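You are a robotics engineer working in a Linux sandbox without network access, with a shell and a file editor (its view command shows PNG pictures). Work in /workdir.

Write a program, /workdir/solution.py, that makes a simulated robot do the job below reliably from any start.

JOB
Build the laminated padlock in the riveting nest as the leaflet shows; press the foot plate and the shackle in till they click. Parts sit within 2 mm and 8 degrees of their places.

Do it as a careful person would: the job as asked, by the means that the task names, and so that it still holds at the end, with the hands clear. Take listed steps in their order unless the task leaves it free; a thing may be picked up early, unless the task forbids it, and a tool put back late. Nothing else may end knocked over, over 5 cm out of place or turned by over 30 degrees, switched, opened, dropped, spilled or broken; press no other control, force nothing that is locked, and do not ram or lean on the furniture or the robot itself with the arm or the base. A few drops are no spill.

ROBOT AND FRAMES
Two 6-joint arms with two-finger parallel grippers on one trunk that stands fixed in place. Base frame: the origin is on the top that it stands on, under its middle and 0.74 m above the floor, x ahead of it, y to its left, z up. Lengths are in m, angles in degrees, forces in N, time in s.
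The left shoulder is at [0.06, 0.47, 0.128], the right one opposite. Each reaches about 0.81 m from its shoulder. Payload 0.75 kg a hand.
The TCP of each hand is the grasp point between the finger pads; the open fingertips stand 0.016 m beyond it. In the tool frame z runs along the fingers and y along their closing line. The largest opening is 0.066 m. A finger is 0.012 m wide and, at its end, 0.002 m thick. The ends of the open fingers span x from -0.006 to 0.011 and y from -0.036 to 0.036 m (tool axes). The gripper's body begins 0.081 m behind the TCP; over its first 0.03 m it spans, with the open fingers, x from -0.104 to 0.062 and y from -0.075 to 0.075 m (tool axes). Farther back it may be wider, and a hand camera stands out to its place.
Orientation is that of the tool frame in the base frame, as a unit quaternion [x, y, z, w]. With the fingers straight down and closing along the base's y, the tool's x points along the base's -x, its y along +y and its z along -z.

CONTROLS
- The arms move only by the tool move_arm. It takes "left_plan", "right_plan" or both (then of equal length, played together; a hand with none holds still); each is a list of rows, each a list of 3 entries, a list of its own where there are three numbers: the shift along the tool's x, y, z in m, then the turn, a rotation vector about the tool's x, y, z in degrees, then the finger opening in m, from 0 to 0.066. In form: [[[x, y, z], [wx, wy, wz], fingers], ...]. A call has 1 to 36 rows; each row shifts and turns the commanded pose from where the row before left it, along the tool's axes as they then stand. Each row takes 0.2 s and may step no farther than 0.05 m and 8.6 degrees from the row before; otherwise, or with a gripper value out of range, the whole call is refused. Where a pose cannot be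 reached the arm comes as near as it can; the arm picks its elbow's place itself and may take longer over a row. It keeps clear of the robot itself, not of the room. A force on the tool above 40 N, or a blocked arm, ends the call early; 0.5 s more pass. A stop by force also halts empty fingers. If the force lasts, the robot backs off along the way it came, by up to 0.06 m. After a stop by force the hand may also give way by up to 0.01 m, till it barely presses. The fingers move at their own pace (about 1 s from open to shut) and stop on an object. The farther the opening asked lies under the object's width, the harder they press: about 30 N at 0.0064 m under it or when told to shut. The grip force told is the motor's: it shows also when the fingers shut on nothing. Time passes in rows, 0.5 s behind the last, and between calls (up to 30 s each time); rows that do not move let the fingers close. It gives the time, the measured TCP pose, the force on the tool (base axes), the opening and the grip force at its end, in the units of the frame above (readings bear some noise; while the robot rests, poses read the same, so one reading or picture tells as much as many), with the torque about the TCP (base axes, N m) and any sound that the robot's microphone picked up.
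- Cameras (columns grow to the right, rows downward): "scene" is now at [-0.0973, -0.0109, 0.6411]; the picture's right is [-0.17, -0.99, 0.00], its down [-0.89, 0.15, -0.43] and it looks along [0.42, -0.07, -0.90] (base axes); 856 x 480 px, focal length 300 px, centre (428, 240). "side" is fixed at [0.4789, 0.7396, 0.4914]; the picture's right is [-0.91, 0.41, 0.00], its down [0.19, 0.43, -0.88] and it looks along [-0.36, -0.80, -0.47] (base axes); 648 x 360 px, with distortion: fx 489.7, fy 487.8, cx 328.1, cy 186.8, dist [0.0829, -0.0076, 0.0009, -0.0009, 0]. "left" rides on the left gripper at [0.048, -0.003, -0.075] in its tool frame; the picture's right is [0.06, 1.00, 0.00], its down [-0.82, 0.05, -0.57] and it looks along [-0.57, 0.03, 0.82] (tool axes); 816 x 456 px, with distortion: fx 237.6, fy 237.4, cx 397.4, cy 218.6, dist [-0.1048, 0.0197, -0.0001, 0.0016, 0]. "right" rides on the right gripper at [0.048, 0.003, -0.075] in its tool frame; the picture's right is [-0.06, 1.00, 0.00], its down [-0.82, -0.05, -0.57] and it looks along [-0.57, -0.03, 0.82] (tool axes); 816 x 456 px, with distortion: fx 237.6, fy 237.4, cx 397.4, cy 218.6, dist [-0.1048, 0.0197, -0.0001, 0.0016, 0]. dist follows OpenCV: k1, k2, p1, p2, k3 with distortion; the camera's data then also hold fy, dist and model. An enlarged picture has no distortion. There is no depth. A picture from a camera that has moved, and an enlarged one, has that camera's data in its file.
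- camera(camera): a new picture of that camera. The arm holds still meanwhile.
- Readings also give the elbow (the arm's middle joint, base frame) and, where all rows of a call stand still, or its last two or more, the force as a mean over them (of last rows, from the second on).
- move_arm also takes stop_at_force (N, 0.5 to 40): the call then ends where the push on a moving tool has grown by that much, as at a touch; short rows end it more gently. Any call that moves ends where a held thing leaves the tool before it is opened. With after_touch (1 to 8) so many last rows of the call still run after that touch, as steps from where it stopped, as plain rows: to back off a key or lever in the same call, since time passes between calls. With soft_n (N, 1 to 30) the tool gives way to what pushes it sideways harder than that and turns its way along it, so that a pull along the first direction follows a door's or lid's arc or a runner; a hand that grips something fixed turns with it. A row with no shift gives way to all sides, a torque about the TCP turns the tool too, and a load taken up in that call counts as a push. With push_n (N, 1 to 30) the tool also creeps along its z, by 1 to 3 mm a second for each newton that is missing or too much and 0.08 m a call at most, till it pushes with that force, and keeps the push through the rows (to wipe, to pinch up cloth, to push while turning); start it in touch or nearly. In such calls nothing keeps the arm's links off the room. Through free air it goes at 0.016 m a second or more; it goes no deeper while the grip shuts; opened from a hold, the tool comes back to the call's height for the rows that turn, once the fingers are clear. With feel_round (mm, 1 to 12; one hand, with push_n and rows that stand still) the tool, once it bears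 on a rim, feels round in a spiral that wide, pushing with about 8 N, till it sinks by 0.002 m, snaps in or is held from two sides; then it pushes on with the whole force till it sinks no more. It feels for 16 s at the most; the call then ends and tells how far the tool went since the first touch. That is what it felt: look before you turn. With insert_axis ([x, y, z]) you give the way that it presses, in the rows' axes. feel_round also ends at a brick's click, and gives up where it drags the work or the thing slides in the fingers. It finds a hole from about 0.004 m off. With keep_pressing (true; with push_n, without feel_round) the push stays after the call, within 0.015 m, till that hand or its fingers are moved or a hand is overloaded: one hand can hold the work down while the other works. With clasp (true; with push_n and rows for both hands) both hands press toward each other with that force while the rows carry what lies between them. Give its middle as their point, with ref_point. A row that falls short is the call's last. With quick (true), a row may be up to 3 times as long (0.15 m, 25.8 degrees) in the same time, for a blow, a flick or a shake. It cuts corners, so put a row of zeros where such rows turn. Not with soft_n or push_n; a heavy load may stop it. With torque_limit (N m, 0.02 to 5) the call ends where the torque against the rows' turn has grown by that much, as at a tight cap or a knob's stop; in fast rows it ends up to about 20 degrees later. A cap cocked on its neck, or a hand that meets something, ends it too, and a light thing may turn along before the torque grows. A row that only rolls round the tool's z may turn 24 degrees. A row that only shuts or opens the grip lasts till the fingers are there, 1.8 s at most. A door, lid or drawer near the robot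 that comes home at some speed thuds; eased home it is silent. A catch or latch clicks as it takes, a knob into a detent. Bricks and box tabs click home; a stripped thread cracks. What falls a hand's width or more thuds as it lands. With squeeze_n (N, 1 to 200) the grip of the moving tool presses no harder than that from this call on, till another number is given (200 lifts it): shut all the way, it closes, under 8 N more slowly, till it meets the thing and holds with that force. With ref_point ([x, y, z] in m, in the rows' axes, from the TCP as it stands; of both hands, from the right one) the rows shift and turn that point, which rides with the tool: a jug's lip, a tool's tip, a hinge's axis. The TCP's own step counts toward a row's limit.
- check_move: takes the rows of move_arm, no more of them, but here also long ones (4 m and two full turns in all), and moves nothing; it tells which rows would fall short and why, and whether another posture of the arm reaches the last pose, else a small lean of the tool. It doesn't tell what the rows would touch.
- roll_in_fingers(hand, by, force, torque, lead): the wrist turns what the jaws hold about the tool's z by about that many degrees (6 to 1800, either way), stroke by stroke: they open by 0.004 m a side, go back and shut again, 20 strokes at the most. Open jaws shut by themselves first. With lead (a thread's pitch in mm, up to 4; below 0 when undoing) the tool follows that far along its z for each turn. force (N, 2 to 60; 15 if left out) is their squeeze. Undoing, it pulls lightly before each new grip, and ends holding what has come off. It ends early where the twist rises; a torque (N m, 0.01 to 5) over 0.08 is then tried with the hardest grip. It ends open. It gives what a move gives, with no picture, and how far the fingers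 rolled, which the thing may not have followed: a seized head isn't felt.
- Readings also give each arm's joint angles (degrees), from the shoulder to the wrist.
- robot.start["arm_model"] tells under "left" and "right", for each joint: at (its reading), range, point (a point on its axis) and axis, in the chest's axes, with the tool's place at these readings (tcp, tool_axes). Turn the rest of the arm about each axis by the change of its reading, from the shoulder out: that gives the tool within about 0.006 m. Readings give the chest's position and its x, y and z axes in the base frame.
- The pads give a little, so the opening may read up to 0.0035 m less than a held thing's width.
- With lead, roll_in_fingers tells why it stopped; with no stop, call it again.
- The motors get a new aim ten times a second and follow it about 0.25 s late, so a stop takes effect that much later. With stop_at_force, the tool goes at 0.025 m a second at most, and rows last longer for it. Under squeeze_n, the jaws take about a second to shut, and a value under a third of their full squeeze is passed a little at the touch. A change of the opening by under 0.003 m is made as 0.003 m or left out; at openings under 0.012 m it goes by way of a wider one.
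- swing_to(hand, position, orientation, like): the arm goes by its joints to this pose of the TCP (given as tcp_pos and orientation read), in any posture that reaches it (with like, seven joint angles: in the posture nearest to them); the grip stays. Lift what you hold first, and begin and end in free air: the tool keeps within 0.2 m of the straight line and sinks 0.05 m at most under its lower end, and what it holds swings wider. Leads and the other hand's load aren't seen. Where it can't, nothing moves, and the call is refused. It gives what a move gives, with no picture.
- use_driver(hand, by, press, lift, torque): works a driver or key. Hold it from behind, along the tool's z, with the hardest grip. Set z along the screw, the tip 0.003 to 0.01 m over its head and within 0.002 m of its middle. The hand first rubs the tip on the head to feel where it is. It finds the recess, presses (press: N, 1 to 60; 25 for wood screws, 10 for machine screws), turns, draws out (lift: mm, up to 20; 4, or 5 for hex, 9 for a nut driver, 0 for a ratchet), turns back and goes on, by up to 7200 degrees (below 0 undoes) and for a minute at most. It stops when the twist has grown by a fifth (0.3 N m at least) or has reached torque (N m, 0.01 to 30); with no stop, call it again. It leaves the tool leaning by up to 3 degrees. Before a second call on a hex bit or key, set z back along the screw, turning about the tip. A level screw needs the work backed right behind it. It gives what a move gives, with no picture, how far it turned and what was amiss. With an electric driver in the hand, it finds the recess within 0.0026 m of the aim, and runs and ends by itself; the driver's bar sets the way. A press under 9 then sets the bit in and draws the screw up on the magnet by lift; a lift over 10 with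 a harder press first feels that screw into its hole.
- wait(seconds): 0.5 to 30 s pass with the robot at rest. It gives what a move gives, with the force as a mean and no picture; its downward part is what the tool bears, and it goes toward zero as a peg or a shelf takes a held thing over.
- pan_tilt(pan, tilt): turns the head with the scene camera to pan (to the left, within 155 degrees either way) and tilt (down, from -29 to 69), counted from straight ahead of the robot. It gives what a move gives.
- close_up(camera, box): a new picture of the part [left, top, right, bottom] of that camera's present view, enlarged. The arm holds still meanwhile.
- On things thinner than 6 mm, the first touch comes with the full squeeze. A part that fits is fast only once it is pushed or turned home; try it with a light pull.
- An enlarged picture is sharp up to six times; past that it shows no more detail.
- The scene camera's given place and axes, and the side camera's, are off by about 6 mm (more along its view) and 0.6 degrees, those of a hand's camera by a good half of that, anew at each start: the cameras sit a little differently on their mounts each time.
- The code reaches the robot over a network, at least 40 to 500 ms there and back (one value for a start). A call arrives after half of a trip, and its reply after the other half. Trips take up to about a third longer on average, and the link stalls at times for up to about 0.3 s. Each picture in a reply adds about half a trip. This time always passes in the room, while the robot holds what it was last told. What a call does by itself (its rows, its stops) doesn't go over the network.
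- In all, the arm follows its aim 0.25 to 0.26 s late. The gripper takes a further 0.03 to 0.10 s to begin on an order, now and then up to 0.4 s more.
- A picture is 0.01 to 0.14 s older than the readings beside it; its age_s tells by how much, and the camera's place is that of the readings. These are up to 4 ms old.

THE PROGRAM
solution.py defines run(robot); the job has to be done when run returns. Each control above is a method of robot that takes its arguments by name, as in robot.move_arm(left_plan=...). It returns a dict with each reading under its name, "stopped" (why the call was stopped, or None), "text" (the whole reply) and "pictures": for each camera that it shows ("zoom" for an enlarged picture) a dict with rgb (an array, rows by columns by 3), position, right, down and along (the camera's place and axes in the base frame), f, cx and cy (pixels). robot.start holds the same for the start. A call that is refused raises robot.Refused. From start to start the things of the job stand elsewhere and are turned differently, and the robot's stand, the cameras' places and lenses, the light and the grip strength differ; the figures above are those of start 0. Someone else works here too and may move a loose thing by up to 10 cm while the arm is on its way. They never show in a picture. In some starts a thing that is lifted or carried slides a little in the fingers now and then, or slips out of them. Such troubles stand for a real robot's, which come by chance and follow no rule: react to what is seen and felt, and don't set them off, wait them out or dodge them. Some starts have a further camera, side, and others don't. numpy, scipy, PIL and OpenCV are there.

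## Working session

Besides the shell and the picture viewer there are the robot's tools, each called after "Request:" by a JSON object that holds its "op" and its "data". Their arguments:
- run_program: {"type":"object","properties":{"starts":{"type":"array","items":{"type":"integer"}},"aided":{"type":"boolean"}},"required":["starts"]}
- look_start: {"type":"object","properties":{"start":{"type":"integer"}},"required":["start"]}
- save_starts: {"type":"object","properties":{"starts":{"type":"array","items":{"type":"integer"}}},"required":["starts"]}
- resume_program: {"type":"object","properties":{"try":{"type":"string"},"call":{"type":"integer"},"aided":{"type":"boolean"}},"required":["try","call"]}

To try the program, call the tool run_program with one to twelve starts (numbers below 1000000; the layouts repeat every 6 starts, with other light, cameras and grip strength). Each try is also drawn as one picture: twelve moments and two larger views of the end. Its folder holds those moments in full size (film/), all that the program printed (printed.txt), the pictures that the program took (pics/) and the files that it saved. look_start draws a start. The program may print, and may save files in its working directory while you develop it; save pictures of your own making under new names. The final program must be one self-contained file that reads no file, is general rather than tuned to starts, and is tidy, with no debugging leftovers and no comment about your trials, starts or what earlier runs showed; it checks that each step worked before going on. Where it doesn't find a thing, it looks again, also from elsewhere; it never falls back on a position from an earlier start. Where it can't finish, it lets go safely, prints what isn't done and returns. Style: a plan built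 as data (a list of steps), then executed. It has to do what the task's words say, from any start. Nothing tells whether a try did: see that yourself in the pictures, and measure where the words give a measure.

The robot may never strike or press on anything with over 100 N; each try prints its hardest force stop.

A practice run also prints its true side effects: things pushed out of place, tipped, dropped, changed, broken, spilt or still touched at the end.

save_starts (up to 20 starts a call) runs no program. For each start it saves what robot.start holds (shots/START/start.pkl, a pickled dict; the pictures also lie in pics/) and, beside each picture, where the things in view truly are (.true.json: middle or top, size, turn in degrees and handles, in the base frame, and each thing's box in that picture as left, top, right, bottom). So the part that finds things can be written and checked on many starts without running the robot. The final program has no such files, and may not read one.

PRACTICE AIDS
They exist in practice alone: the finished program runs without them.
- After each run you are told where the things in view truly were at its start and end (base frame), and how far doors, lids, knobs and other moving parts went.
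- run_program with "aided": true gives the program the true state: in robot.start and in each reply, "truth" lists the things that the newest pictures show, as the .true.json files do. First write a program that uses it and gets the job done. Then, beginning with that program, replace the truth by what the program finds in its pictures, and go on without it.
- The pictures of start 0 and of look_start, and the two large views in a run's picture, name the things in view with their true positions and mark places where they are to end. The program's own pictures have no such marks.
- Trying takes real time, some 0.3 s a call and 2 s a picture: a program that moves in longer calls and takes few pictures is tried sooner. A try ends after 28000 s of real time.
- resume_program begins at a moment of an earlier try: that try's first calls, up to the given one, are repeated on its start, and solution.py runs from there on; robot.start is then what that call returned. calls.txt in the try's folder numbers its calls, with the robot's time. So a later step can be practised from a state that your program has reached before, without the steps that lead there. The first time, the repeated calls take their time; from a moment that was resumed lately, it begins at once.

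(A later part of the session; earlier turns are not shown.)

View /workdir/w/m.png

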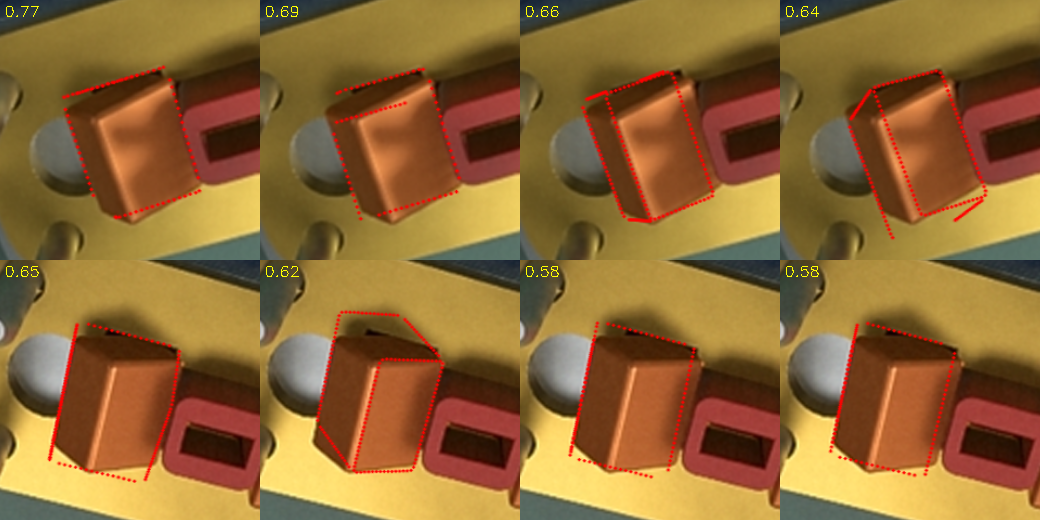

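```bash
cd /workdir && wc -l src/*.py && cat src/e_job.py
```

```text
  136 src/a_geom.py
  192 src/b_shapes.py
  206 src/c_vision.py
  266 src/d_arm.py
  784 src/e_job.py
 1584 total
# ---------------------------------------------------------------- the plan

@dataclass
class Step:
    action: str
    kind: str = ""
    z: float = 0.0          # height of the part's underside when it is home
    x: float = 0.0          # its place along the lock
    square: bool = False    # first centre what stands in the plate below
    shake: bool = False     # centre what stands in this plate before letting go


PLAN = [
    Step("survey"),
    Step("calibrate"),
    Step("put", "bumper", 14),
    Step("put", "foot plate", 16.5),
    Step("press", "foot plate", 16.5),
    Step("put", "bore plate", 20.5),
    Step("put", "bore plate", 24.5),
    Step("put", "core", 20.5),
    Step("put", "bore plate", 28.5, shake=True),
    Step("put", "bore plate", 32.5),
    Step("put", "latch plate", 36.5),
    Step("put", "cam", 36.5),
    Step("put", "dog", 36.5, x=10.4),
    Step("put", "dog", 36.5, x=-10.4),
    Step("put", "latch plate", 40.5, square=True, shake=True),
    Step("put", "latch plate", 44.5),
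    Step("put", "shackle plate", 48.5),
    Step("put", "shackle plate", 52.5),
    Step("put", "shackle", 38),
    Step("press", "shackle", 38),
    Step("clear"),
]


# ---------------------------------------------------------------- how each part is handled

@dataclass(eq=False)
class Part:
    kind: str
    pose: np.ndarray
    fallen: bool = False    # it may lie any way near that pose
    trail: tuple = ()       # or near one of these places

    def skin(self):
        return carry(self.pose, SHAPES[self.kind].skin)

    def solid(self, margin=0.5):
        return carry(self.pose, SHAPES[self.kind].box(margin))

    def body(self):
        """Like solid, without what stands out of its top."""
        shape = SHAPES[self.kind]
        return carry(self.pose, shape.box(0.5) * (1, 1, shape.level / shape.size[2]))

    @property
    def floor(self):
        return min(0.0, self.skin()[:, 2].min())


@dataclass
class Grasp:
    hand: np.ndarray        # the hand's pose in the part's frame
    width: float
    builds: bool = True     # if not, the part is set down elsewhere and taken anew
    doubt: float = 0.0      # what speaks against it
    entry: float = 0.0      # the fingers come down this far beside the part and then slide onto it

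    @property
    def opening(self):
        return min(self.width + 16, WIDE)

    @cached_property
    def tips(self):
        return slab(5, self.opening / 2 + 1.5, 0)

    def on(self, pose, floor):
        """Where the hand comes down and where it grips, for a part at this pose."""
        hands = [pose @ upright(y=aside) @ self.hand for aside in (self.entry, 0)]
        return [raised(hand, max(0, floor + 0.5 - lowest(hand, self.tips))) for hand in hands]


@dataclass
class Handling:
    grasps: list
    guide: str              # the thing that it goes into
    mouth: float            # the height at which its underside gets there
    within: float           # how closely it is aimed
    home: tuple             # how far under and over its place it may be seen when it is there
    proud: float = 0.0      # how far it stands above its place till it is pressed
    squeeze: float = 200
    reversible: bool = False


def squarely(hand, width):
    return [Grasp(upright(yaw=flip) @ hand, width) for flip in (0, 180)]


def pinches(lines, width, most=132, side=0, shift=0, depth=0, builds=False, doubt=0, entry=0):
    """Ways to close the fingers along each of these poses' y, leaning round it by up to so much."""
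    leans, sides, shifts = range(-most, most + 1, 11), {0, side, -side}, {0, shift, -shift}
    return [Grasp(line @ frame(turn=(0, lean, 0)) @ frame((off, 0, -depth), (tip, 0, 0)) @ upright(yaw=flip),
                  width, builds, doubt + abs(tip) / 3 + abs(off), entry)
            for line, lean, tip, off, flip in product(lines, leans, sides, shifts, (0, 180))]


def all_round(z, length, width):
    """Ways to take a small part across or along, squarely or askew."""
    return [grasp for yaw in (0, 25, -25, 90, 65, -65) for grasp in pinches(
        [upright(z=z, yaw=yaw)], width if abs(yaw) < 45 else length, side=12, shift=3.5, doubt=abs(wrap(yaw, 90)) / 4)]


PLATE = Handling(
    squarely(upright(z=0.5), 32)
    + pinches([upright(z=0.5)], 32, 99, side=6)
    + pinches([upright(x, 0, 0.5) for x in (18, -18)], 32, 99, side=6, doubt=4)
    + [grasp for entry in (19, -19) for grasp in pinches([upright(z=0.5, yaw=90)], 64, 99, doubt=12, entry=entry)]
    + pinches([frame((x, y, 2), (90, 0, 0)) for x, y in ((22, 0), (-22, 0), (0, 8), (0, -8))], 4, 176, doubt=10),
    "nest", 60, 0.7, (-1.4, 2.7), reversible=True)
HANDLING = {
    "bumper": Handling(
        squarely(upright(z=6.5), 37) + pinches([upright(x, 0, 6.5) for x in (0, 18, -18)], 37)
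        + pinches([upright(x, 0, 6.5, 90) for x in (33.5, -33.5)], 2, 33, doubt=4),
        "nest", 19, 0.6, (-2.5, 2.5), squeeze=15),
    "foot plate": Handling(
        squarely(upright(z=22, yaw=68.2), 58.4) + squarely(upright(z=22, yaw=-68.2), 58.4)
        + pinches([upright(z=0.7)], 32) + pinches([upright(x, 0, 25) for x in (25, -25)], 24.5, 99, depth=3, doubt=4)
        + pinches([upright(0, y, 25, 90) for y in (10, -10)], 54.5, 99, depth=3, doubt=4),
        "bumper", 26, 0.4, (-2, 3.7), proud=1.2),
    "bore plate": PLATE,
    "latch plate": PLATE,
    "shackle plate": PLATE,
    "core": Handling(squarely(upright(z=9.5), 19) + all_round(9.5, 14, 19), "bore plate", 28.5, 0.5, (-4, 4.5)),
    "cam": Handling(squarely(upright(z=5.5), 10) + all_round(5.5, 12, 10),
                    "latch plate", 40.5, 0.4, (-5, 3.7), reversible=True),
    "dog": Handling(squarely(upright(1, 0, 5.5), 14) + all_round(5.5, 8, 14),
                    "latch plate", 40.5, 0.4, (-5, 3.7), reversible=True),
    "shackle": Handling(
        pinches([upright(z=60)], 9.5, 33, builds=True)
        + pinches([upright(z=44, yaw=90)], 49.5, 55, depth=4, builds=True, doubt=25)
        + pinches([upright(z=36, yaw=90)], 49.5, 176, depth=4)
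        + pinches([upright(x, 0, 36, 90) for x in (20, -20)], 9.5, 132, depth=4, doubt=10),
        "nest", 56.5, 0.6, (-2.5, 3.7), proud=1.2),
}


# ---------------------------------------------------------------- the bench

RACK, STAND = 18.0, 6.0     # heights at which the plates and the shackle wait
CLEAR = 130.0               # what is carried clears everything at this height
TILES = list(product((50, 280), (225, -225)))
RAILS = np.vstack([slab(2, 48, -3) + (17, 0, 0), slab(2, 48, -3) - (17, 0, 0), block(32, 48, -RACK, -6)])


def arm_base(x, y):
    """Points round an arm's foot and the box behind it."""
    box = [(x - back, y + side, z) for back in range(100, 201, 10) for side in (-65, 65) for z in (15, 50, 85)]
    return np.vstack([column(x, y, (110, 15, 90), (60, 105, 240)), box])


def waiting(kind):
    """The shape that a part has while it waits, and the heights at which it may lie."""
    if kind == "shackle":
        return SHAPES["stand"], [STAND]
    return SHAPES[kind], [RACK, 0.0] if HANDLING.get(kind) is PLATE else [0.0]


def variants(pose, rises, lean):
    """A pose, and others that lie higher or lower and lean a little."""
    leans = [(0, 0, 0)] + [(lean * x, lean * y, 0) for x, y in ((1, 0), (-1, 0), (0, 1), (0, -1)) if lean]
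    return [raised(pose, rise) @ frame(turn=turn) for rise in (0, *rises) for turn in leans]


def rests(parts):
    """Points on the racks and the stand that these parts wait on."""
    return [carry(part.pose, block(55, 25, -STAND, 17) if part.kind == "shackle" else RAILS)
            for part in parts if part.pose[2, 3] > 3]


def identify(views, counts, solids):
    """Finds so many parts of each kind in overviews of the bench, the large ones first."""
    found = []
    for large in (True, False):
        taken, candidates = solids + [part.solid(4) for part in found] + rests(found), []
        yaws, cell, count = (np.arange(0, 180, 6), 1.5, 6) if large else (np.arange(0, 180, 15), 1.0, 4)
        turns = np.arange(-6, 7, 3) if large else np.arange(-90, 90, 6)
        for (view, middle, reach), kind in product(views, +counts):
            shape, heights = waiting(kind)
            if shape.large != large:
                continue
            for rough in view.search(shape, upright(*middle, heights[0]), reach, yaws, cell, taken, count):
                if rough.score > 0.2:
                    closer = view.search(shape, rough.pose, 5, turns, 0.55 * cell, taken)[0]
                    fitted = view.vetted(shape, view.fit(shape, closer.pose, (2, 2, 0.3, 0.2, 0.2, 3), taken, tries=2))
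                    candidates.append(((closer.score + fitted.score) / 2, Part(kind, levelled(fitted.pose))))
        for score, part in sorted(candidates, key=lambda candidate: -candidate[0]):
            apart = all(np.hypot(*gap(part.pose, other.pose)[:2]) > (25 if large else 8) for other in found)
            if score > 0.52 and apart and sum(other.kind == part.kind for other in found) < counts[part.kind]:
                found.append(part)
    return found


def clearance(poses, opening, points):
    """The least distance between points and a hand at these poses."""
    solids = [hull(solid) for solid in (finger(opening, 1), finger(opening, -1), BODY)]
    return min(outside(carry(inverse(pose), points), faces).min() for pose in poses for faces in solids)


def vantage(hand):
    """Where the camera has a good view of what a hand at this pose would grip."""
    pose = hand @ upright(10, 0, CLEAR - hand[2, 3])
    return raised(pose, CLEAR - pose[2, 3])


def resting(kind, grasp):
    """The pose in which a part held so can be set on the bench, as upright as the hand's body lets it.

    The shackle can't stand, and lies with its legs along x.
    """
    points = np.vstack([SHAPES[kind].skin, carry(grasp.hand, grasp.tips)])
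    axis = unit(np.cross(grasp.hand[:3, 2], (0, 0, 1)))
    poses = [frame(turn=axis * angle) for angle in range(0, 180, 3)]
    if kind == "shackle":
        poses[:0] = [frame(turn=(0, -90, 0)) @ upright(yaw=yaw) for yaw in (90, -90)]
    poses = (raised(pose, 0.3 - lowest(pose, points)) for pose in poses)
    return next(pose for pose in poses if lowest(pose @ grasp.hand, BODY) > 13)


def lies_at(pose, place, within):
    """Whether a pose is about that of a known place, or under it."""
    miss = gap(place, facing(pose, yaw_of(place)))
    return miss[2] < 2.7 and np.all(np.abs(miss[[0, 1, 3, 4, 5]]) < (within, within, 6, 6, 12))


def turned_up(kind, pose):
    """The pose with the other face up, if that is more upright and the part is the same both ways."""
    if HANDLING[kind].reversible and tilt_of(pose) > 90:
        return pose @ frame((0, 0, SHAPES[kind].size[2]), (180, 0, 0))
    return pose


# ---------------------------------------------------------------- the job

@dataclass
class Load:
    part: Part              # as it lay when it was taken
    grasp: Grasp
    held: np.ndarray        # its pose in the hand's frame


class Job:
    def __init__(self, robot):
        self.link = Link(robot)
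        self.arms = [Arm(self.link, name) for name in ("left", "right")]
        self.arm, self.load = self.arms[0], None
        self.nest, self.loose, self.built, self.clicked = None, [], [], set()
        self.ghosts, self.tried = [], []    # parts that weren't where they seemed to be; poses of failed grips
        self.rests = []                     # points on the nest, the racks and the stand
        self.posts = np.vstack([column(0, 0, (50, 15, 105), (25, 120, 300)),
                                *(arm_base(*arm.chain.points[0, :2]) for arm in self.arms)])

    def perform(self, step):
        """Carries out a step, starting afresh after a setback."""
        for attempt in range(8):
            try:
                if attempt:
                    self.clear()
                return getattr(self, step.action)(step, attempt)
            except Setback as trouble:
                print(f"{step.action} {step.kind}: {trouble}")
        raise Setback("tried too often")

    # moving about

    def obstacles(self, but=None):
        return np.vstack([self.posts, *self.rests] + [part.skin() for part in self.loose + self.built if part is not but])

    def allows(self, arm, pose, opening):
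        """Whether an arm can take up a pose. The robot keeps off its posts going by its own readings."""
        return arm.reaches(pose) and clearance([arm.chain.pose(arm.solve(pose))], opening, self.posts) > 5

    def travel(self, goal):
        """Goes up, across to above a pose and round the robot's own posts."""
        arm = self.arm
        height = CLEAR + (max(0, -lowest(self.load.held, SHAPES[self.load.part.kind].skin)) if self.load else 0)
        if arm.pose()[2, 3] < height - 15:
            arm.rise(height - arm.pose()[2, 3])
        start, end = arm.angles(), arm.solve(raised(goal, max(0, height - goal[2, 3])))

        def room(*vias):
            stops = [start, *vias, end]
            path = np.vstack([np.linspace(a, b, 8)[1:-1] for a, b in zip(stops, stops[1:])])
            return clearance([arm.pose(angles) for angles in path], WIDE, self.posts)

        needed = min(25, clearance([arm.pose(start), arm.pose(end)], WIDE, self.posts) - 3)
        if room() < needed:
            vias = [(start + end) / 2 + (waist, 0, 0, 0, 0, share * (end - start)[5])
                    for waist in (0, 8, -8, 16, -16, 30, -30) for share in (0, 0.5, -0.5)]
            arm.go(max(vias, key=lambda via: min(room(via), needed + 15)))
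        arm.go(end)

    def park(self):
        self.travel(upright(300, 470 * self.arm.side, 200, 180))

    def use(self, arm):
        if arm is not self.arm:
            self.park()
            self.arm = arm

    def natural(self, pose):
        """The pose or its half turn, whichever has the camera's side toward the shoulder."""
        return facing(pose, self.arm.chain.polar(pose)[0] + 180)

    def clear(self, step=None, attempt=0):
        """Sets down what is held and takes both hands out of the way."""
        if self.load and self.arm.width() > 0.5:
            self.put_aside()
        elif self.load:
            self.loose.append(Part(self.load.part.kind, self.arm.pose() @ self.load.held, True, self.arm.trail()))
            self.load = None
        for self.arm in sorted(self.arms, key=lambda arm: arm is not self.arm):
            if self.arm.opening == 0:
                self.arm.grip(self.arm.width() + 10)
            self.park()
            self.arm.grip(WIDE)

    # looking

    def head_views(self, pan):
        self.link.call("pan_tilt", pan=pan, tilt=66)
        lens = self.link.call("camera", camera="scene")["pictures"]["scene"]
        for x, y in TILES:
            tile = carry(inverse(camera_pose(lens)), corners((x - 140, y - 245, 0), (x + 140, y + 245, 0)))
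            picture = self.link.close_up("scene", lens, tile)
< truncated lines 344-488 >
...er_seeds] + [(other, seed, view) for seed in seeds]
                best = best_of([best, *self.astray(part, seat, [
                    self.grounded(part, here, here.confirm(shape, seed, there)) for here, seed, there in pairs])])
            views.append((view, seeds))
            if seeds and seeds[0].score > lead:
                lead, places = seeds[0].score + 0.03, [shape.place(seeds[0].pose), *places]
        if best.score < SEEN:
            self.miss(part)
        part.pose, part.trail = best.pose, ()

    def miss(self, part):
        self.loose.remove(part)
        self.ghosts.append(part)
        raise Setback("it isn't where it was")

    # taking a part

    def choose(self, parts, arms, grasps):
        """The safest way to bring a hand to one of these parts, as arm, part and grasp."""
        options = []
        for part, arm in product(parts, arms):
            floor, (bearing, distance) = part.floor, arm.chain.polar(part.pose)
            for grasp in grasps if distance < 620 else []:
                hand = part.pose @ grasp.hand
                if hand[2, 2] < 0.55 or lowest(hand, grasp.tips) < floor - 1.7 or lowest(hand, BODY) < 12:
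                    continue
                roll, behind = abs(wrap(yaw_of(hand) - bearing - 180)), -100 - carry(hand, BODY)[:, 0].min()
                cost = (grasp.doubt + tilt_of(hand) / 4 + 15 * abs(hand[2, 1]) + max(0, behind) / 8
                        + (not grasp.builds) * (20 + 0.6 * max(0, tilt_of(grasp.hand) - 35))
                        + roll / 30 + distance / 50 + (arm is not self.arm) * (30 if part.fallen else 1))
                options.append((cost, arm, part, grasp, floor))
        best, least, points = None, 150, {part: self.obstacles(but=part) for part in parts}
        for cost, arm, part, grasp, floor in sorted(options, key=lambda option: option[0]):
            if cost >= least:
                break
            hands = grasp.on(part.pose, floor)
            room = clearance(hands, grasp.opening, points[part])
            cost += 4 * max(0, 5 - room, 6 - 3 * room) + 25 * sum(
                np.all(np.abs(gap(hands[1], tried)) < (5, 5, 5, 8, 8, 8)) for tried in self.tried)
            if cost < least and all(self.allows(arm, hand, grasp.opening) for hand in [*hands, vantage(hands[0])]):
                best, least = (arm, part, grasp), cost
        if best is None:
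            raise Setback("it is out of reach")
        return best

    def holding(self):
        width, grasp = self.arm.width(), self.load.grasp
        return width > 0.5 and (not grasp.builds or -3.5 < width - grasp.width < 2)

    def take(self, arm, part, grasp):
        start, hand = grasp.on(part.pose, part.floor)
        self.tried.append(hand)
        self.use(arm)
        self.travel(vantage(start))
        arm.grip(max(grasp.opening, waiting(part.kind)[0].size[1] + 16))
        arm.move(start @ upright(z=max(carry(inverse(start), part.skin())[:, 2].max() + 12, 24)))
        score = self.sight(part, 5, 3)
        if score < FAINT and part.fallen:
            self.miss(part)
        if score < SEEN:
            raise Setback("it can't be made out from close by")
        start, hand = grasp.on(part.pose, part.floor)
        arm.grip(grasp.opening)
        if arm.land(start, (0.8, 0.6, 0.5))[2] > 2:
            part.fallen = True
            raise Setback("the fingers don't get down beside it")
        if grasp.entry:
            arm.move(hand, free=False)
        arm.rest()
        arm.grip(0, squeeze_n=HANDLING[part.kind].squeeze)
        miss = twist(inverse(hand) @ arm.pose())[:3] * (1, 0, 1)
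        self.load = Load(part, grasp, inverse(hand @ frame(miss)) @ part.pose)
        self.loose.remove(part)
        if not self.holding():
            self.loose.append(self.let_go())
            raise Setback("the fingers didn't close on it")
        arm.rise(25)

    def let_go(self):
        """Opens the fingers and draws them back. Gives the part, which may have settled any way."""
        arm, width = self.arm, self.load.grasp.width
        arm.rest()
        part = Part(self.load.part.kind, arm.pose() @ self.load.held, fallen=True)
        arm.grip(width + (14 if width < 25 else 34))
        self.load = None
        arm.move(arm.pose() @ upright(z=30), free=False)
        return part

    def free_places(self):
        """Places on the bench with room round them."""
        points, side = self.obstacles()[:, :2], self.arm.side
        places = sorted(product(range(140, 281, 20), range(side * 80, side * 321, side * 20)), key=lambda at: (
            np.hypot(at[0] - 200, at[1] - side * 200) / 20 - min(np.linalg.norm(points - at, axis=1).min(), 75)))
        return [upright(*place) for place in places[:5]]

    def put_aside(self):
        """Sets the load down on the bench, or the shackle back into its stand."""
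        arm, part, grasp = self.arm, self.load.part, Grasp(inverse(self.load.held), self.load.grasp.width)
        back = part.kind == "shackle" and tilt_of(part.pose) < 10
        if not back:
            pose, yaws = resting(part.kind, grasp), (120, 150, 210, 240) if part.kind == "shackle" else range(0, 360, 30)
            part = self.choose([Part(part.kind, place @ upright(yaw=arm.chain.polar(place)[0] + yaw) @ pose)
                                for place in self.free_places() for yaw in yaws], [arm], [grasp])[1]
        goal = part.pose @ grasp.hand
        self.travel(vantage(goal))
        arm.land(raised(goal, 22 if back else 3), (1, 1, 1))
        arm.move(goal, free=False)
        self.let_go()
        self.loose.append(Part(part.kind, part.pose, fallen=tilt_of(part.pose) > 4))

    def fetch(self, step):
        """Takes a part in a grip that it can be built in with, a fallen one before the others."""
        grasps = HANDLING[step.kind].grasps
        for _ in range(8):
            parts = [part for part in self.loose if part.kind == step.kind]
            part = next((part for part in parts if part.fallen), None)
            try:
                if part is None:
                    arm, part, grasp = self.choose(parts, self.arms, grasps)
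                    self.use(arm)
                    arm.grip(WIDE)
                    self.travel(vantage(grasp.on(part.pose, part.floor)[0]))
                    score = self.sight(part, 28, 90)
                    if score < FAINT:
                        self.miss(part)
                    part.fallen |= score < PLAIN
                if part.fallen:
                    self.hunt(part, self.seat(step))
                self.take(*self.choose([part], self.arms if part.fallen else [self.arm], grasps))
            except Unreachable:
                if self.load:
                    raise
                continue
            if self.load.grasp.builds:
                return
            self.put_aside()
        raise Setback("found no good grip")

    # building it in

    def seat(self, step):
        return self.nest @ upright(step.x, 0, step.z)

    def measure_load(self):
        """Looks at how the part sits in the fingers."""
        arm, load = self.arm, self.load
        if not self.holding():
            raise Setback("it slipped out of the fingers")
        shape = SHAPES[load.part.kind]
        slides = [arm.pose() @ frame((0, 0, drop), (0, pitch, 0)) @ load.held
                  for drop, pitch in product((0, -3, -6, 3), (0, -7, 7, -14, 14))]
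        match = arm.look(carry(slides[0], shape.box(7))).locate(shape, slides, (1.5,) * 6, 8, 6)
        if match.score < SEEN:
            raise Setback("it can't be made out in the fingers")
        load.held = inverse(arm.pose()) @ match.pose

    def find_seat(self, step):
        """Where the part is to go, as the hand's camera sees it from where it is."""
        view, solids, nest = self.view_nest()
        guide = next((part for part in self.built[::-1] if part.kind == HANDLING[step.kind].guide), None)
        if guide:
            later = [part.body() for part in self.built[self.built.index(guide) + 1:]]
            guess = nest @ inverse(self.nest) @ guide.pose
            match = view.locate(SHAPES[guide.kind], [guess], (0.6, 0.6, 0.6, 0.3, 0.3, 0.6), 2, 0, solids + later)
            nest = (match.pose if match.score > SEEN else guess) @ upright(z=-guide.pose[2, 3])
        return facing(levelled(nest @ upright(step.x, 0, step.z)), yaw_of(self.arm.pose() @ self.load.held))

    def above(self, seat):
        """How far the part in the fingers is above its seat."""
        return (self.arm.pose() @ self.load.held)[2, 3] - seat[2, 3]

    def enter(self, step):
        """Brings the part over its seat and a little way in."""
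        arm, handling = self.arm, HANDLING[step.kind]
        mouth, seat = handling.mouth - step.z, self.seat(step)
        ends = [seat @ upright(yaw=flip) for flip in (0, 180)]
        seat = max(ends, key=lambda end: min(clearance([end @ inverse(self.load.held)], 40, self.posts), 40)
                   - abs(wrap(yaw_of(end @ inverse(self.load.held)) - arm.chain.polar(end)[0] - 180)) / 5)
        slant = 0.3 * np.sign(step.x) * self.nest[:2, 0]    # keeps a dog off the cam's top
        self.travel(seat @ inverse(self.load.held))
        for k in range(9):
            if k % 3 == 0:
                arm.move(raised(seat, mouth + 12) @ inverse(self.load.held))
                self.measure_load()
                seat = self.find_seat(step)
            aside = (k > 2) * 0.5 * np.array([np.cos(2.4 * k), np.sin(2.4 * k)])
            touching = arm.solve(seat @ upright(*aside, mouth) @ inverse(self.load.held))
            arm.land(arm.pose(arm.lowered(touching, -2)), (handling.within, handling.within, 0.8), slant)
            arm.sink(min(mouth, 5) + 2)
            if not self.holding():
                raise Setback("it slipped out of the fingers")
            if self.above(seat) < mouth - 1.8:
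                return seat
        if self.ghosts:     # what went missing may lie in the way
            self.loose.append(Part(step.kind, raised(seat, mouth), fallen=True))
        raise Setback("it doesn't go in")

    def lower(self, step, seat):
        """Takes the part down to where it can be let go, easing it past what stands up from below."""
        arm, handling = self.arm, HANDLING[step.kind]
        stop = max(27 - step.z, 1.8 if step.shake else 0.3) if handling is PLATE else handling.proud + 0.6
        for k in range(8):
            if self.above(seat) > stop + 0.7:
                arm.move(raised(seat, stop) @ inverse(self.load.held), free=False)
            if self.above(seat) < stop + 1.4:
                if step.shake:
                    arm.shake(1.5)
                return
            if k % 2 and not step.square:
                arm.shake(1 + k / 4, press=2)
            else:
                arm.sink(-3)
                arm.shake(1 + k / 8)
        arm.move(raised(seat, handling.mouth - step.z + 5) @ inverse(self.load.held), free=False)
        raise Setback("it doesn't go down")

    def inspect(self, step):
        """The part's pose if it sits in its place. A small one is seen from the side, where a tilt shows."""
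        arm, seat, shape = self.arm, self.seat(step), SHAPES[step.kind]
        goal = self.natural(self.nest) @ (upright(z=max(step.z + shape.size[2] + 18, 70)) if shape.large
                                          else upright(z=70, yaw=70 * arm.side))
        if np.abs(gap(arm.pose(), goal)[[0, 1, 3, 4, 5]]).max() > 25:
            self.travel(goal)
        arm.move(goal)
        arm.grip(WIDE)
        view, _, nest = self.view_nest()
        seen = nest @ inverse(self.nest)
        if step.kind == "shackle":
            view = arm.look(carry(seat, shape.box(6)))
        view.strict = not shape.large
        solids = [carry(seen, part.body()) for part in self.built if view.strict]
        match = view.vetted(shape, view.fit(shape, seen @ seat, (0.7, 0.7, 3, 2, 2, 1.5), solids, tries=36))
        miss, (under, over) = twist(inverse(seen @ seat) @ match.pose), HANDLING[step.kind].home
        if (match.score > SEEN - 0.1 * view.strict and under < miss[2] < over
                and np.hypot(*miss[:2]) < 2 and np.hypot(*miss[3:5]) < 4):
            return levelled(inverse(seen) @ match.pose, step.z)
        return None

    def jiggle(self, part):
        """Lifts a plate a little on its rivets and shakes it, which centres what stands in it."""
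        arm, goal = self.arm, self.natural(levelled(part.pose)) @ upright(z=1.5)
        self.travel(goal)
        arm.grip(50)
        arm.land(goal, (1, 0.6, 0.5))
        arm.rest()
        arm.grip(0, squeeze_n=10)
        arm.sink(-1)
        arm.shake(1.5)
        arm.rest()
        arm.grip(WIDE)
        arm.move(raised(goal, 30), free=False)

    def put(self, step, attempt):
        clicks, parts = self.link.clicks, [part for part in self.loose if part.kind == step.kind]
        fallen = [part for part in parts if part.fallen]
        pose = self.inspect(step) if any(np.hypot(*gap(part.pose, self.nest)[:2]) < 60 for part in fallen) else None
        if pose is None:
            if not fallen and (attempt or not parts):
                self.survey(kind=step.kind)
            if not fallen and step.square:
                self.jiggle(next(part for part in self.built[::-1] if part.kind == step.kind))
            self.fetch(step)
            self.lower(step, self.enter(step))
            self.loose.append(self.let_go())
            pose = self.inspect(step)
        if self.link.clicks > clicks:
            self.clicked.add(step.kind)
        if pose is None:
            raise Setback("it doesn't sit in its place")
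        self.loose, self.tried = [part for part in self.loose if not part.fallen], []
        self.built.append(Part(step.kind, pose))

    def press(self, step, attempt):
        """Presses on the part's middle with the fingertips till it clicks."""
        if step.kind in self.clicked:
            return
        arm, clicks = self.arm, self.link.clicks
        top = self.natural(self.built[-1].pose) @ (upright(z=72) if step.kind == "shackle" else upright(3, 0, 4))
        if attempt:
            self.travel(top)
        arm.grip(4)
        arm.land(raised(top, 3.5), (1, 0.5, 1))
        arm.sink(4)
        for force in (10, 18, 25, 30):
            if self.link.clicks == clicks:
                arm.rows(np.zeros((6, 6)), push_n=force)
        arm.move(raised(top, 45), free=False)
        arm.grip(WIDE)
        if self.link.clicks == clicks:
            raise Setback("it doesn't click")
        self.clicked.add(step.kind)


def run(robot):
    job = Job(robot)
    for number, step in enumerate(PLAN):
        try:
            job.perform(step)
        except Setback:
            with suppress(Setback):
                job.perform(PLAN[-1])
            print("Not done:", ", ".join(f"{rest.action} {rest.kind}".strip() for rest in PLAN[number:]))
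            return
    print("The padlock is built.")
```

```bash
cd /workdir && cat src/a_geom.py src/b_shapes.py
```

```text
"""Builds the laminated padlock in the riveting nest.

Lengths are in mm and angles in degrees. A pose is a 4 x 4 matrix. A part's frame lies in
the middle of its underside, with z up and x along the lock. A hand's frame lies between
its fingertips, with z up the fingers, x toward its camera and y along the closing line.
"""
from collections import Counter
from contextlib import suppress
from dataclasses import dataclass
from functools import cached_property
from itertools import product

import cv2
import numpy as np
from scipy.spatial import ConvexHull
from scipy.spatial.transform import Rotation


# ---------------------------------------------------------------- geometry

def frame(place=(0, 0, 0), turn=(0, 0, 0)):
    """The pose with this place and this rotation vector."""
    pose = np.eye(4)
    pose[:3, :3] = cv2.Rodrigues(np.radians(np.array(turn, float)))[0]
    pose[:3, 3] = place
    return pose


def upright(x=0.0, y=0.0, z=0.0, yaw=0.0):
    return frame((x, y, z), (0, 0, yaw))


def from_axes(axes, place):
    pose = frame(place)
    pose[:3, :3] = Rotation.from_matrix(axes).as_matrix()
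    return pose


def inverse(pose):
    return np.linalg.inv(pose)


def carry(pose, points):
    return np.asarray(points, float) @ pose[:3, :3].T + pose[:3, 3]


def twist(pose):
    """Place and rotation vector of a pose, as six numbers."""
    return np.r_[pose[:3, 3], Rotation.from_matrix(pose[:3, :3]).as_rotvec(degrees=True)]


def gap(pose, goal):
    """Shift and turn from one pose to another, in the axes that both are given in."""
    return np.r_[goal[:3, 3] - pose[:3, 3], twist(goal @ inverse(pose))[3:]]


def yaw_of(pose):
    return np.degrees(np.arctan2(pose[1, 0], pose[0, 0]))


def tilt_of(pose):
    return np.degrees(np.arccos(np.clip(pose[2, 2], -1, 1)))


def levelled(pose, z=None):
    return upright(pose[0, 3], pose[1, 3], pose[2, 3] if z is None else z, yaw_of(pose))


def raised(pose, by):
    return upright(z=by) @ pose


def lowest(pose, points):
    return carry(pose, points)[:, 2].min()


def at_height(pose, eye, z):
    """The pose moved along the line of sight to another height."""
    return frame((pose[:3, 3] - eye) * (z - pose[2, 3]) / (pose[2, 3] - eye[2])) @ pose


def facing(pose, yaw):
    """The pose or its half turn, whichever is nearer to a yaw. Every part is the same both ways."""
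    return pose @ upright(yaw=180) if abs(wrap(yaw_of(pose) - yaw)) > 90 else pose


def wrap(angle, period=360):
    return (angle + period / 2) % period - period / 2


def unit(vectors):
    return vectors / (np.linalg.norm(vectors, axis=-1, keepdims=True) + 1e-12)


def corners(low, high):
    return np.array([(x, y, z) for x in (low[0], high[0]) for y in (low[1], high[1])
                     for z in (low[2], high[2])], float)


def slab(a, b, z):
    """Points all over a level rectangle with half sides a and b."""
    return np.array([(x, y, z) for x in np.linspace(-a, a, int(a / 2) + 2) for y in np.linspace(-b, b, int(b / 2) + 2)])


def block(a, b, low, high):
    """Points all over the top of a block, and its lower corners."""
    return np.vstack([slab(a, b, high), corners((-a, -b, low), (a, b, low))])


def column(x, y, *tiers):
    """Points round an upright stack of cylinders, each given by its radius and its heights."""
    return np.array([(x + r * np.cos(a), y + r * np.sin(a), z) for r, low, high in tiers
                     for z in np.arange(low, high + 1, 15) for a in np.arange(0, 2 * np.pi, 6 / r)])


def hull(points):
    """The faces of the convex solid with these corners."""
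    return ConvexHull(points).equations


def outside(points, faces):
    """Roughly how far points lie outside a solid."""
    return (points @ faces[:, :3].T + faces[:, 3]).max(axis=1)


def hidden(points, hulls):
    """Which points lie behind one of these solids, seen from the origin."""
    out = np.zeros(len(points), bool)
    for faces in hulls:
        rate = 1e-12 - points @ faces[:, :3].T
        cross = 1 - faces[:, 3] / rate
        enter = np.where(rate < 0, cross, 0).max(axis=1)
        out |= enter < np.where(rate > 0, cross, 1).min(axis=1)
    return out


# ---------------------------------------------------------------- what the things look like
# An edge sample is a row: point (3), direction (3), normal of the face that has to look at
# the camera (3), radius (1; not zero for the outline of a round bar along that direction).

def outline(a, b, r=0.0, x=0.0, y=0.0, step=1.0):
    """Points and directions round a rounded rectangle with half sides a and b."""
    arc = np.linspace(0, np.pi / 2, 16)
    ring = np.vstack([np.c_[x + sx * (a - r) + r * np.cos(arc + k * np.pi / 2),
                            y + sy * (b - r) + r * np.sin(arc + k * np.pi / 2)]
                      for k, (sx, sy) in enumerate([(1, 1), (-1, 1), (-1, -1), (1, -1)])])
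    legs = np.roll(ring, -1, axis=0) - ring
    run = np.r_[0, np.cumsum(np.linalg.norm(legs, axis=1))]
    count = 4 * max(3, round(run[-1] / step / 4))
    at = (np.arange(count) + 0.5) * run[-1] / count
    leg = np.searchsorted(run, at) - 1
    along = unit(legs[leg])
    return ring[leg] + along * (at - run[leg])[:, None], along


def depth_in(points, a, b, r=0.0, x=0.0, y=0.0):
    over = np.abs(points - (x, y)) - (a - r, b - r)
    return r - np.linalg.norm(np.maximum(over, 0), axis=1) - np.minimum(over.max(axis=1), 0)


def rim(z, *boxes, step=1.0, out=0.0, up=1.0):
    """The level edge round the union of rounded rectangles, on a face that looks out and up by so much."""
    rows = []
    for box in boxes:
        points, along = outline(*box, step=step)
        free = np.all([depth_in(points, *other) < 0.01 for other in boxes], axis=0)
        flat = np.zeros(len(points))
        normal = np.c_[out * along[:, 1], -out * along[:, 0], flat + up]
        rows.append(np.c_[points, flat + z, along, flat, normal, flat][free])
    return np.vstack(rows)


def prism(low, high, *boxes, step):
    """The level edges of a block, for an eye above it or somewhat below."""
    return np.vstack([rim(z, *boxes, step=step, out=out, up=up)
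                      for z, out, up in ((high, 0, 1), (high, 0.4, -0.9), (low, 1, 0), (low, -0.4, -0.9))])


def disc(r, x=0.0, y=0.0):
    return r, r, r, x, y


def bar(path, r, normal=(0, 0, 0)):
    """Both outlines of a round bar; with a normal, of the quarter that faces that way."""
    along = unit(np.gradient(path, axis=0))
    return np.vstack([np.c_[path, along, np.tile(np.r_[normal, side * r], (len(path), 1))]
                      for side in (1, -1)])


def uprights(a, b, r, low, high, step=1.0, quarter=True):
    """Upright bars in the four corners of a rounded rectangle."""
    z = np.arange(low + step / 2, high, step)
    return np.vstack([bar(np.c_[0 * z + sx * (a - r), 0 * z + sy * (b - r), z], r,
                          quarter * unit(np.array([sx, sy, 0.0])))
                      for sx in (1, -1) for sy in (1, -1)])


@dataclass
class Shape:
    size: tuple         # length along the lock, width, height
    level: float        # height of its plainest face
    colour: str
    spots: list         # points that show its colour
    edges: np.ndarray

    @property
    def large(self):
        return self.size[0] > 30

    @cached_property
    def skin(self):
        """Points all over it."""
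        a, b, _ = self.size
        return np.vstack([self.edges[:, :3], block(a / 2 - 2, b / 2 - 2, 0, self.level)])

    def place(self, pose):
        """Where on the bench it is at a pose."""
        return carry(pose, (0, 0, self.level))[:2]

    def box(self, margin=0.0):
        a, b, h = self.size
        return corners((-a / 2 - margin, -b / 2 - margin, 0), (a / 2 + margin, b / 2 + margin, h))

    def seen_from(self, eye):
        """Points and directions of the edges that face an eye."""
        points, along, normal, radius = np.split(self.edges, [3, 6, 9], axis=1)
        sight = unit(eye - points)
        across = unit(np.cross(along, sight))
        facing = np.where(radius[:, 0] == 0, (normal * sight).sum(axis=1) > 0.15,
                          (normal * across * np.sign(radius)).sum(axis=1)
                          >= 0.7 * np.linalg.norm(normal, axis=1))
        return (points + radius * across)[facing], along[facing]


def mirrored(*points):
    return [(sx * x, sy * y, z) for x, y, z in points for sx in (1, -1) for sy in (1, -1)]


BLANK = (32, 16, 8)
RIVETS = [(x, y) for x in (25, -25) for y in (10, -10)]
BORE = [disc(7.4), (2.5, 10)]
POCKETS = [(7, 5.2), (20, 3.9), (4.2, 7.2, 0, 10.4), (4.2, 7.2, 0, -10.4), disc(5.1, 20), disc(5.1, -20)]
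LEG_HOLES = [disc(5.1, 20), disc(5.1, -20)]


def plate(colour, cutouts):
    """A plate's top face, which tells nothing when it is seen from a low angle."""
    holes = [disc(2.57, *at) for at in RIVETS]
    return Shape((64, 32, 4), 4, colour, mirrored((8, 13, 4), (17, 11, 4), (28.5, 3, 4)), np.vstack(
        [rim(4, BLANK, step=1.5, up=0.35), rim(4, *cutouts, up=0.35), rim(4, *holes, up=0.35)]))


def rivets(low):
    return np.vstack([rim(43.4, *[disc(1.15, *at) for at in RIVETS]),
                      uprights(27.25, 12.25, 2.25, low, 41, step=3, quarter=False)])


class Bow(Shape):
    """The shackle: a bent round bar from some height up, with plain edges about it."""

    def __init__(self, size, level, colour, spots, edges, low, r=4.75, bend=47.5):
        super().__init__(size, level, colour, spots, edges)
        arc, leg = np.radians(np.arange(2, 180, 4)), np.arange(low, bend, 3.0)
        self.r, self.path = r, np.vstack([np.c_[0 * leg + 20, 0 * leg, leg],
                                          np.c_[20 * np.cos(arc), 0 * arc, bend + 20 * np.sin(arc)],
                                          np.c_[0 * leg - 20, 0 * leg, leg][::-1]])
        outward = np.cross((0, -1, 0), -unit(np.gradient(self.path, axis=0)))
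        around = np.radians(np.arange(0, 360, 4))[:, None, None]
        self.normals = np.cos(around) * outward + np.sin(around) * np.array([0, 1, 0])
        self.skin = np.vstack([edges[:, :3], *(self.path + r * self.normals[::11])])

    def seen_from(self, eye):
        skin = self.path + self.r * self.normals
        sight = unit(eye - skin)
        grazed = np.abs((sight * self.normals).sum(axis=2)) < 0.035
        points, along = (np.vstack(pair) for pair in zip(
            super().seen_from(eye), (skin[grazed], np.cross(self.normals, sight)[grazed])))
        passes = np.linalg.norm(np.cross(self.path - points[:, None], unit(eye - points)[:, None]), axis=2)
        free = passes.min(axis=1) > self.r - 0.15
        return points[free], along[free]


CORE = [disc(6.9), (2, 9.5)]
SHAPES = {
    "nest": Shape((122, 74, 19), 19, "dark", mirrored((20, 22.5, 19), (38.5, 10, 19)), np.vstack(
        [rim(19, (41, 25), step=2), rim(19, (36, 20), step=2),
         rim(18.7, *[disc(5.5, x, y) for x in (52, -52) for y in (27, -27)], step=2)])),
    "bumper": Shape((69, 37, 12), 12, "blue", mirrored((15, 4, 2.5), (20, 17.4, 12)), np.vstack(
        [rim(12, (34.5, 18.5, 10.5), step=1.5), rim(12, (32.55, 16.55, 8.6), step=1.5), rim(2.5, disc(7))])),
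    "foot plate": Shape((64, 32, 43.4), 4, "grey", mirrored((4, 4, 4), (12, 10, 4), (18, 3, 4)),
                        np.vstack([rim(4, BLANK), rim(0, BLANK, up=-1), rivets(7)])),
    "bore plate": plate("grey", BORE),
    "latch plate": plate("gold", POCKETS),
    "shackle plate": plate("grey", LEG_HOLES),
    "core": Shape((14, 19, 21), 16, "gold", mirrored((1, 4, 13), (4, 3, 13)), np.vstack(
        [prism(0.8, 15.7, *CORE, step=0.6), uprights(2, 9.5, 0.05, 1, 15, step=0.8),
         prism(16, 20, (3.75, 1.5), step=0.8), uprights(3.75, 1.5, 0.05, 16, 20, step=0.6)])),
    "cam": Shape((12, 10, 11), 11, "red", mirrored((2, 3.2, 9), (4.5, 1, 9)), np.vstack(
        [prism(0.1, 10.9, (5.9, 4.9, 1.9), step=0.5), rim(11, (4, 1.75), step=0.5),
         uprights(6, 5, 2, 1, 10, step=0.6)])),
    "dog": Shape((8, 14, 11), 11, "orange", mirrored((2, 2, 9), (2, 5, 9)), np.vstack(
        [prism(0.2, 10.8, (3.8, 6.8, 0.5), step=0.5), uprights(4, 7, 0.7, 1, 10, step=0.6)])),
    "shackle": Bow((50, 10, 72), 50, "any", [(0, 0, 72)], rim(3.3, disc(4.75, 20), disc(4.75, -20), step=0.4), 10),
    "stand": Bow((110, 50, 72), 18, "wood", mirrored((42, 15, 18), (5, 18, 18)), rim(18, (55, 25), step=1.5), 19),
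}


def finger(opening, side, margin=0.0):
    """Corners of one finger in the hand's frame."""
    inner = opening / 2 - 0.15
    return np.array([(x + np.sign(x) * margin, side * (inner + y), z)
                     for z, xs, ys in ((-margin, (-5, 5), (-margin, 1.7 + margin)),
                                       (60, (-26.6, 16.4), (6 - margin, 28.7 + margin)))
                     for x in xs for y in ys])


def fingers(opening):
    """The edges of both fingers that their camera sees against the background."""
    rows = []
    for side in (1, -1):
        c = finger(opening, side)
        for start, end, share, count in ((c[0], c[2], 1, 14), (c[0], c[4], 0.45, 24), (c[3], c[7], 0.4, 24)):
            points = start + np.linspace(0.1, 0.9, count)[:, None] * share * (end - start)
            rows.append(np.c_[points, np.tile(np.r_[unit(end - start), 0, 0, 1, 0], (count, 1))])
    spots = [(0, side * (opening / 2 + 3), 12) for side in (1, -1)]
    return Shape((24, opening + 20, 20), 0, "dark", spots, np.vstack(rows))
```

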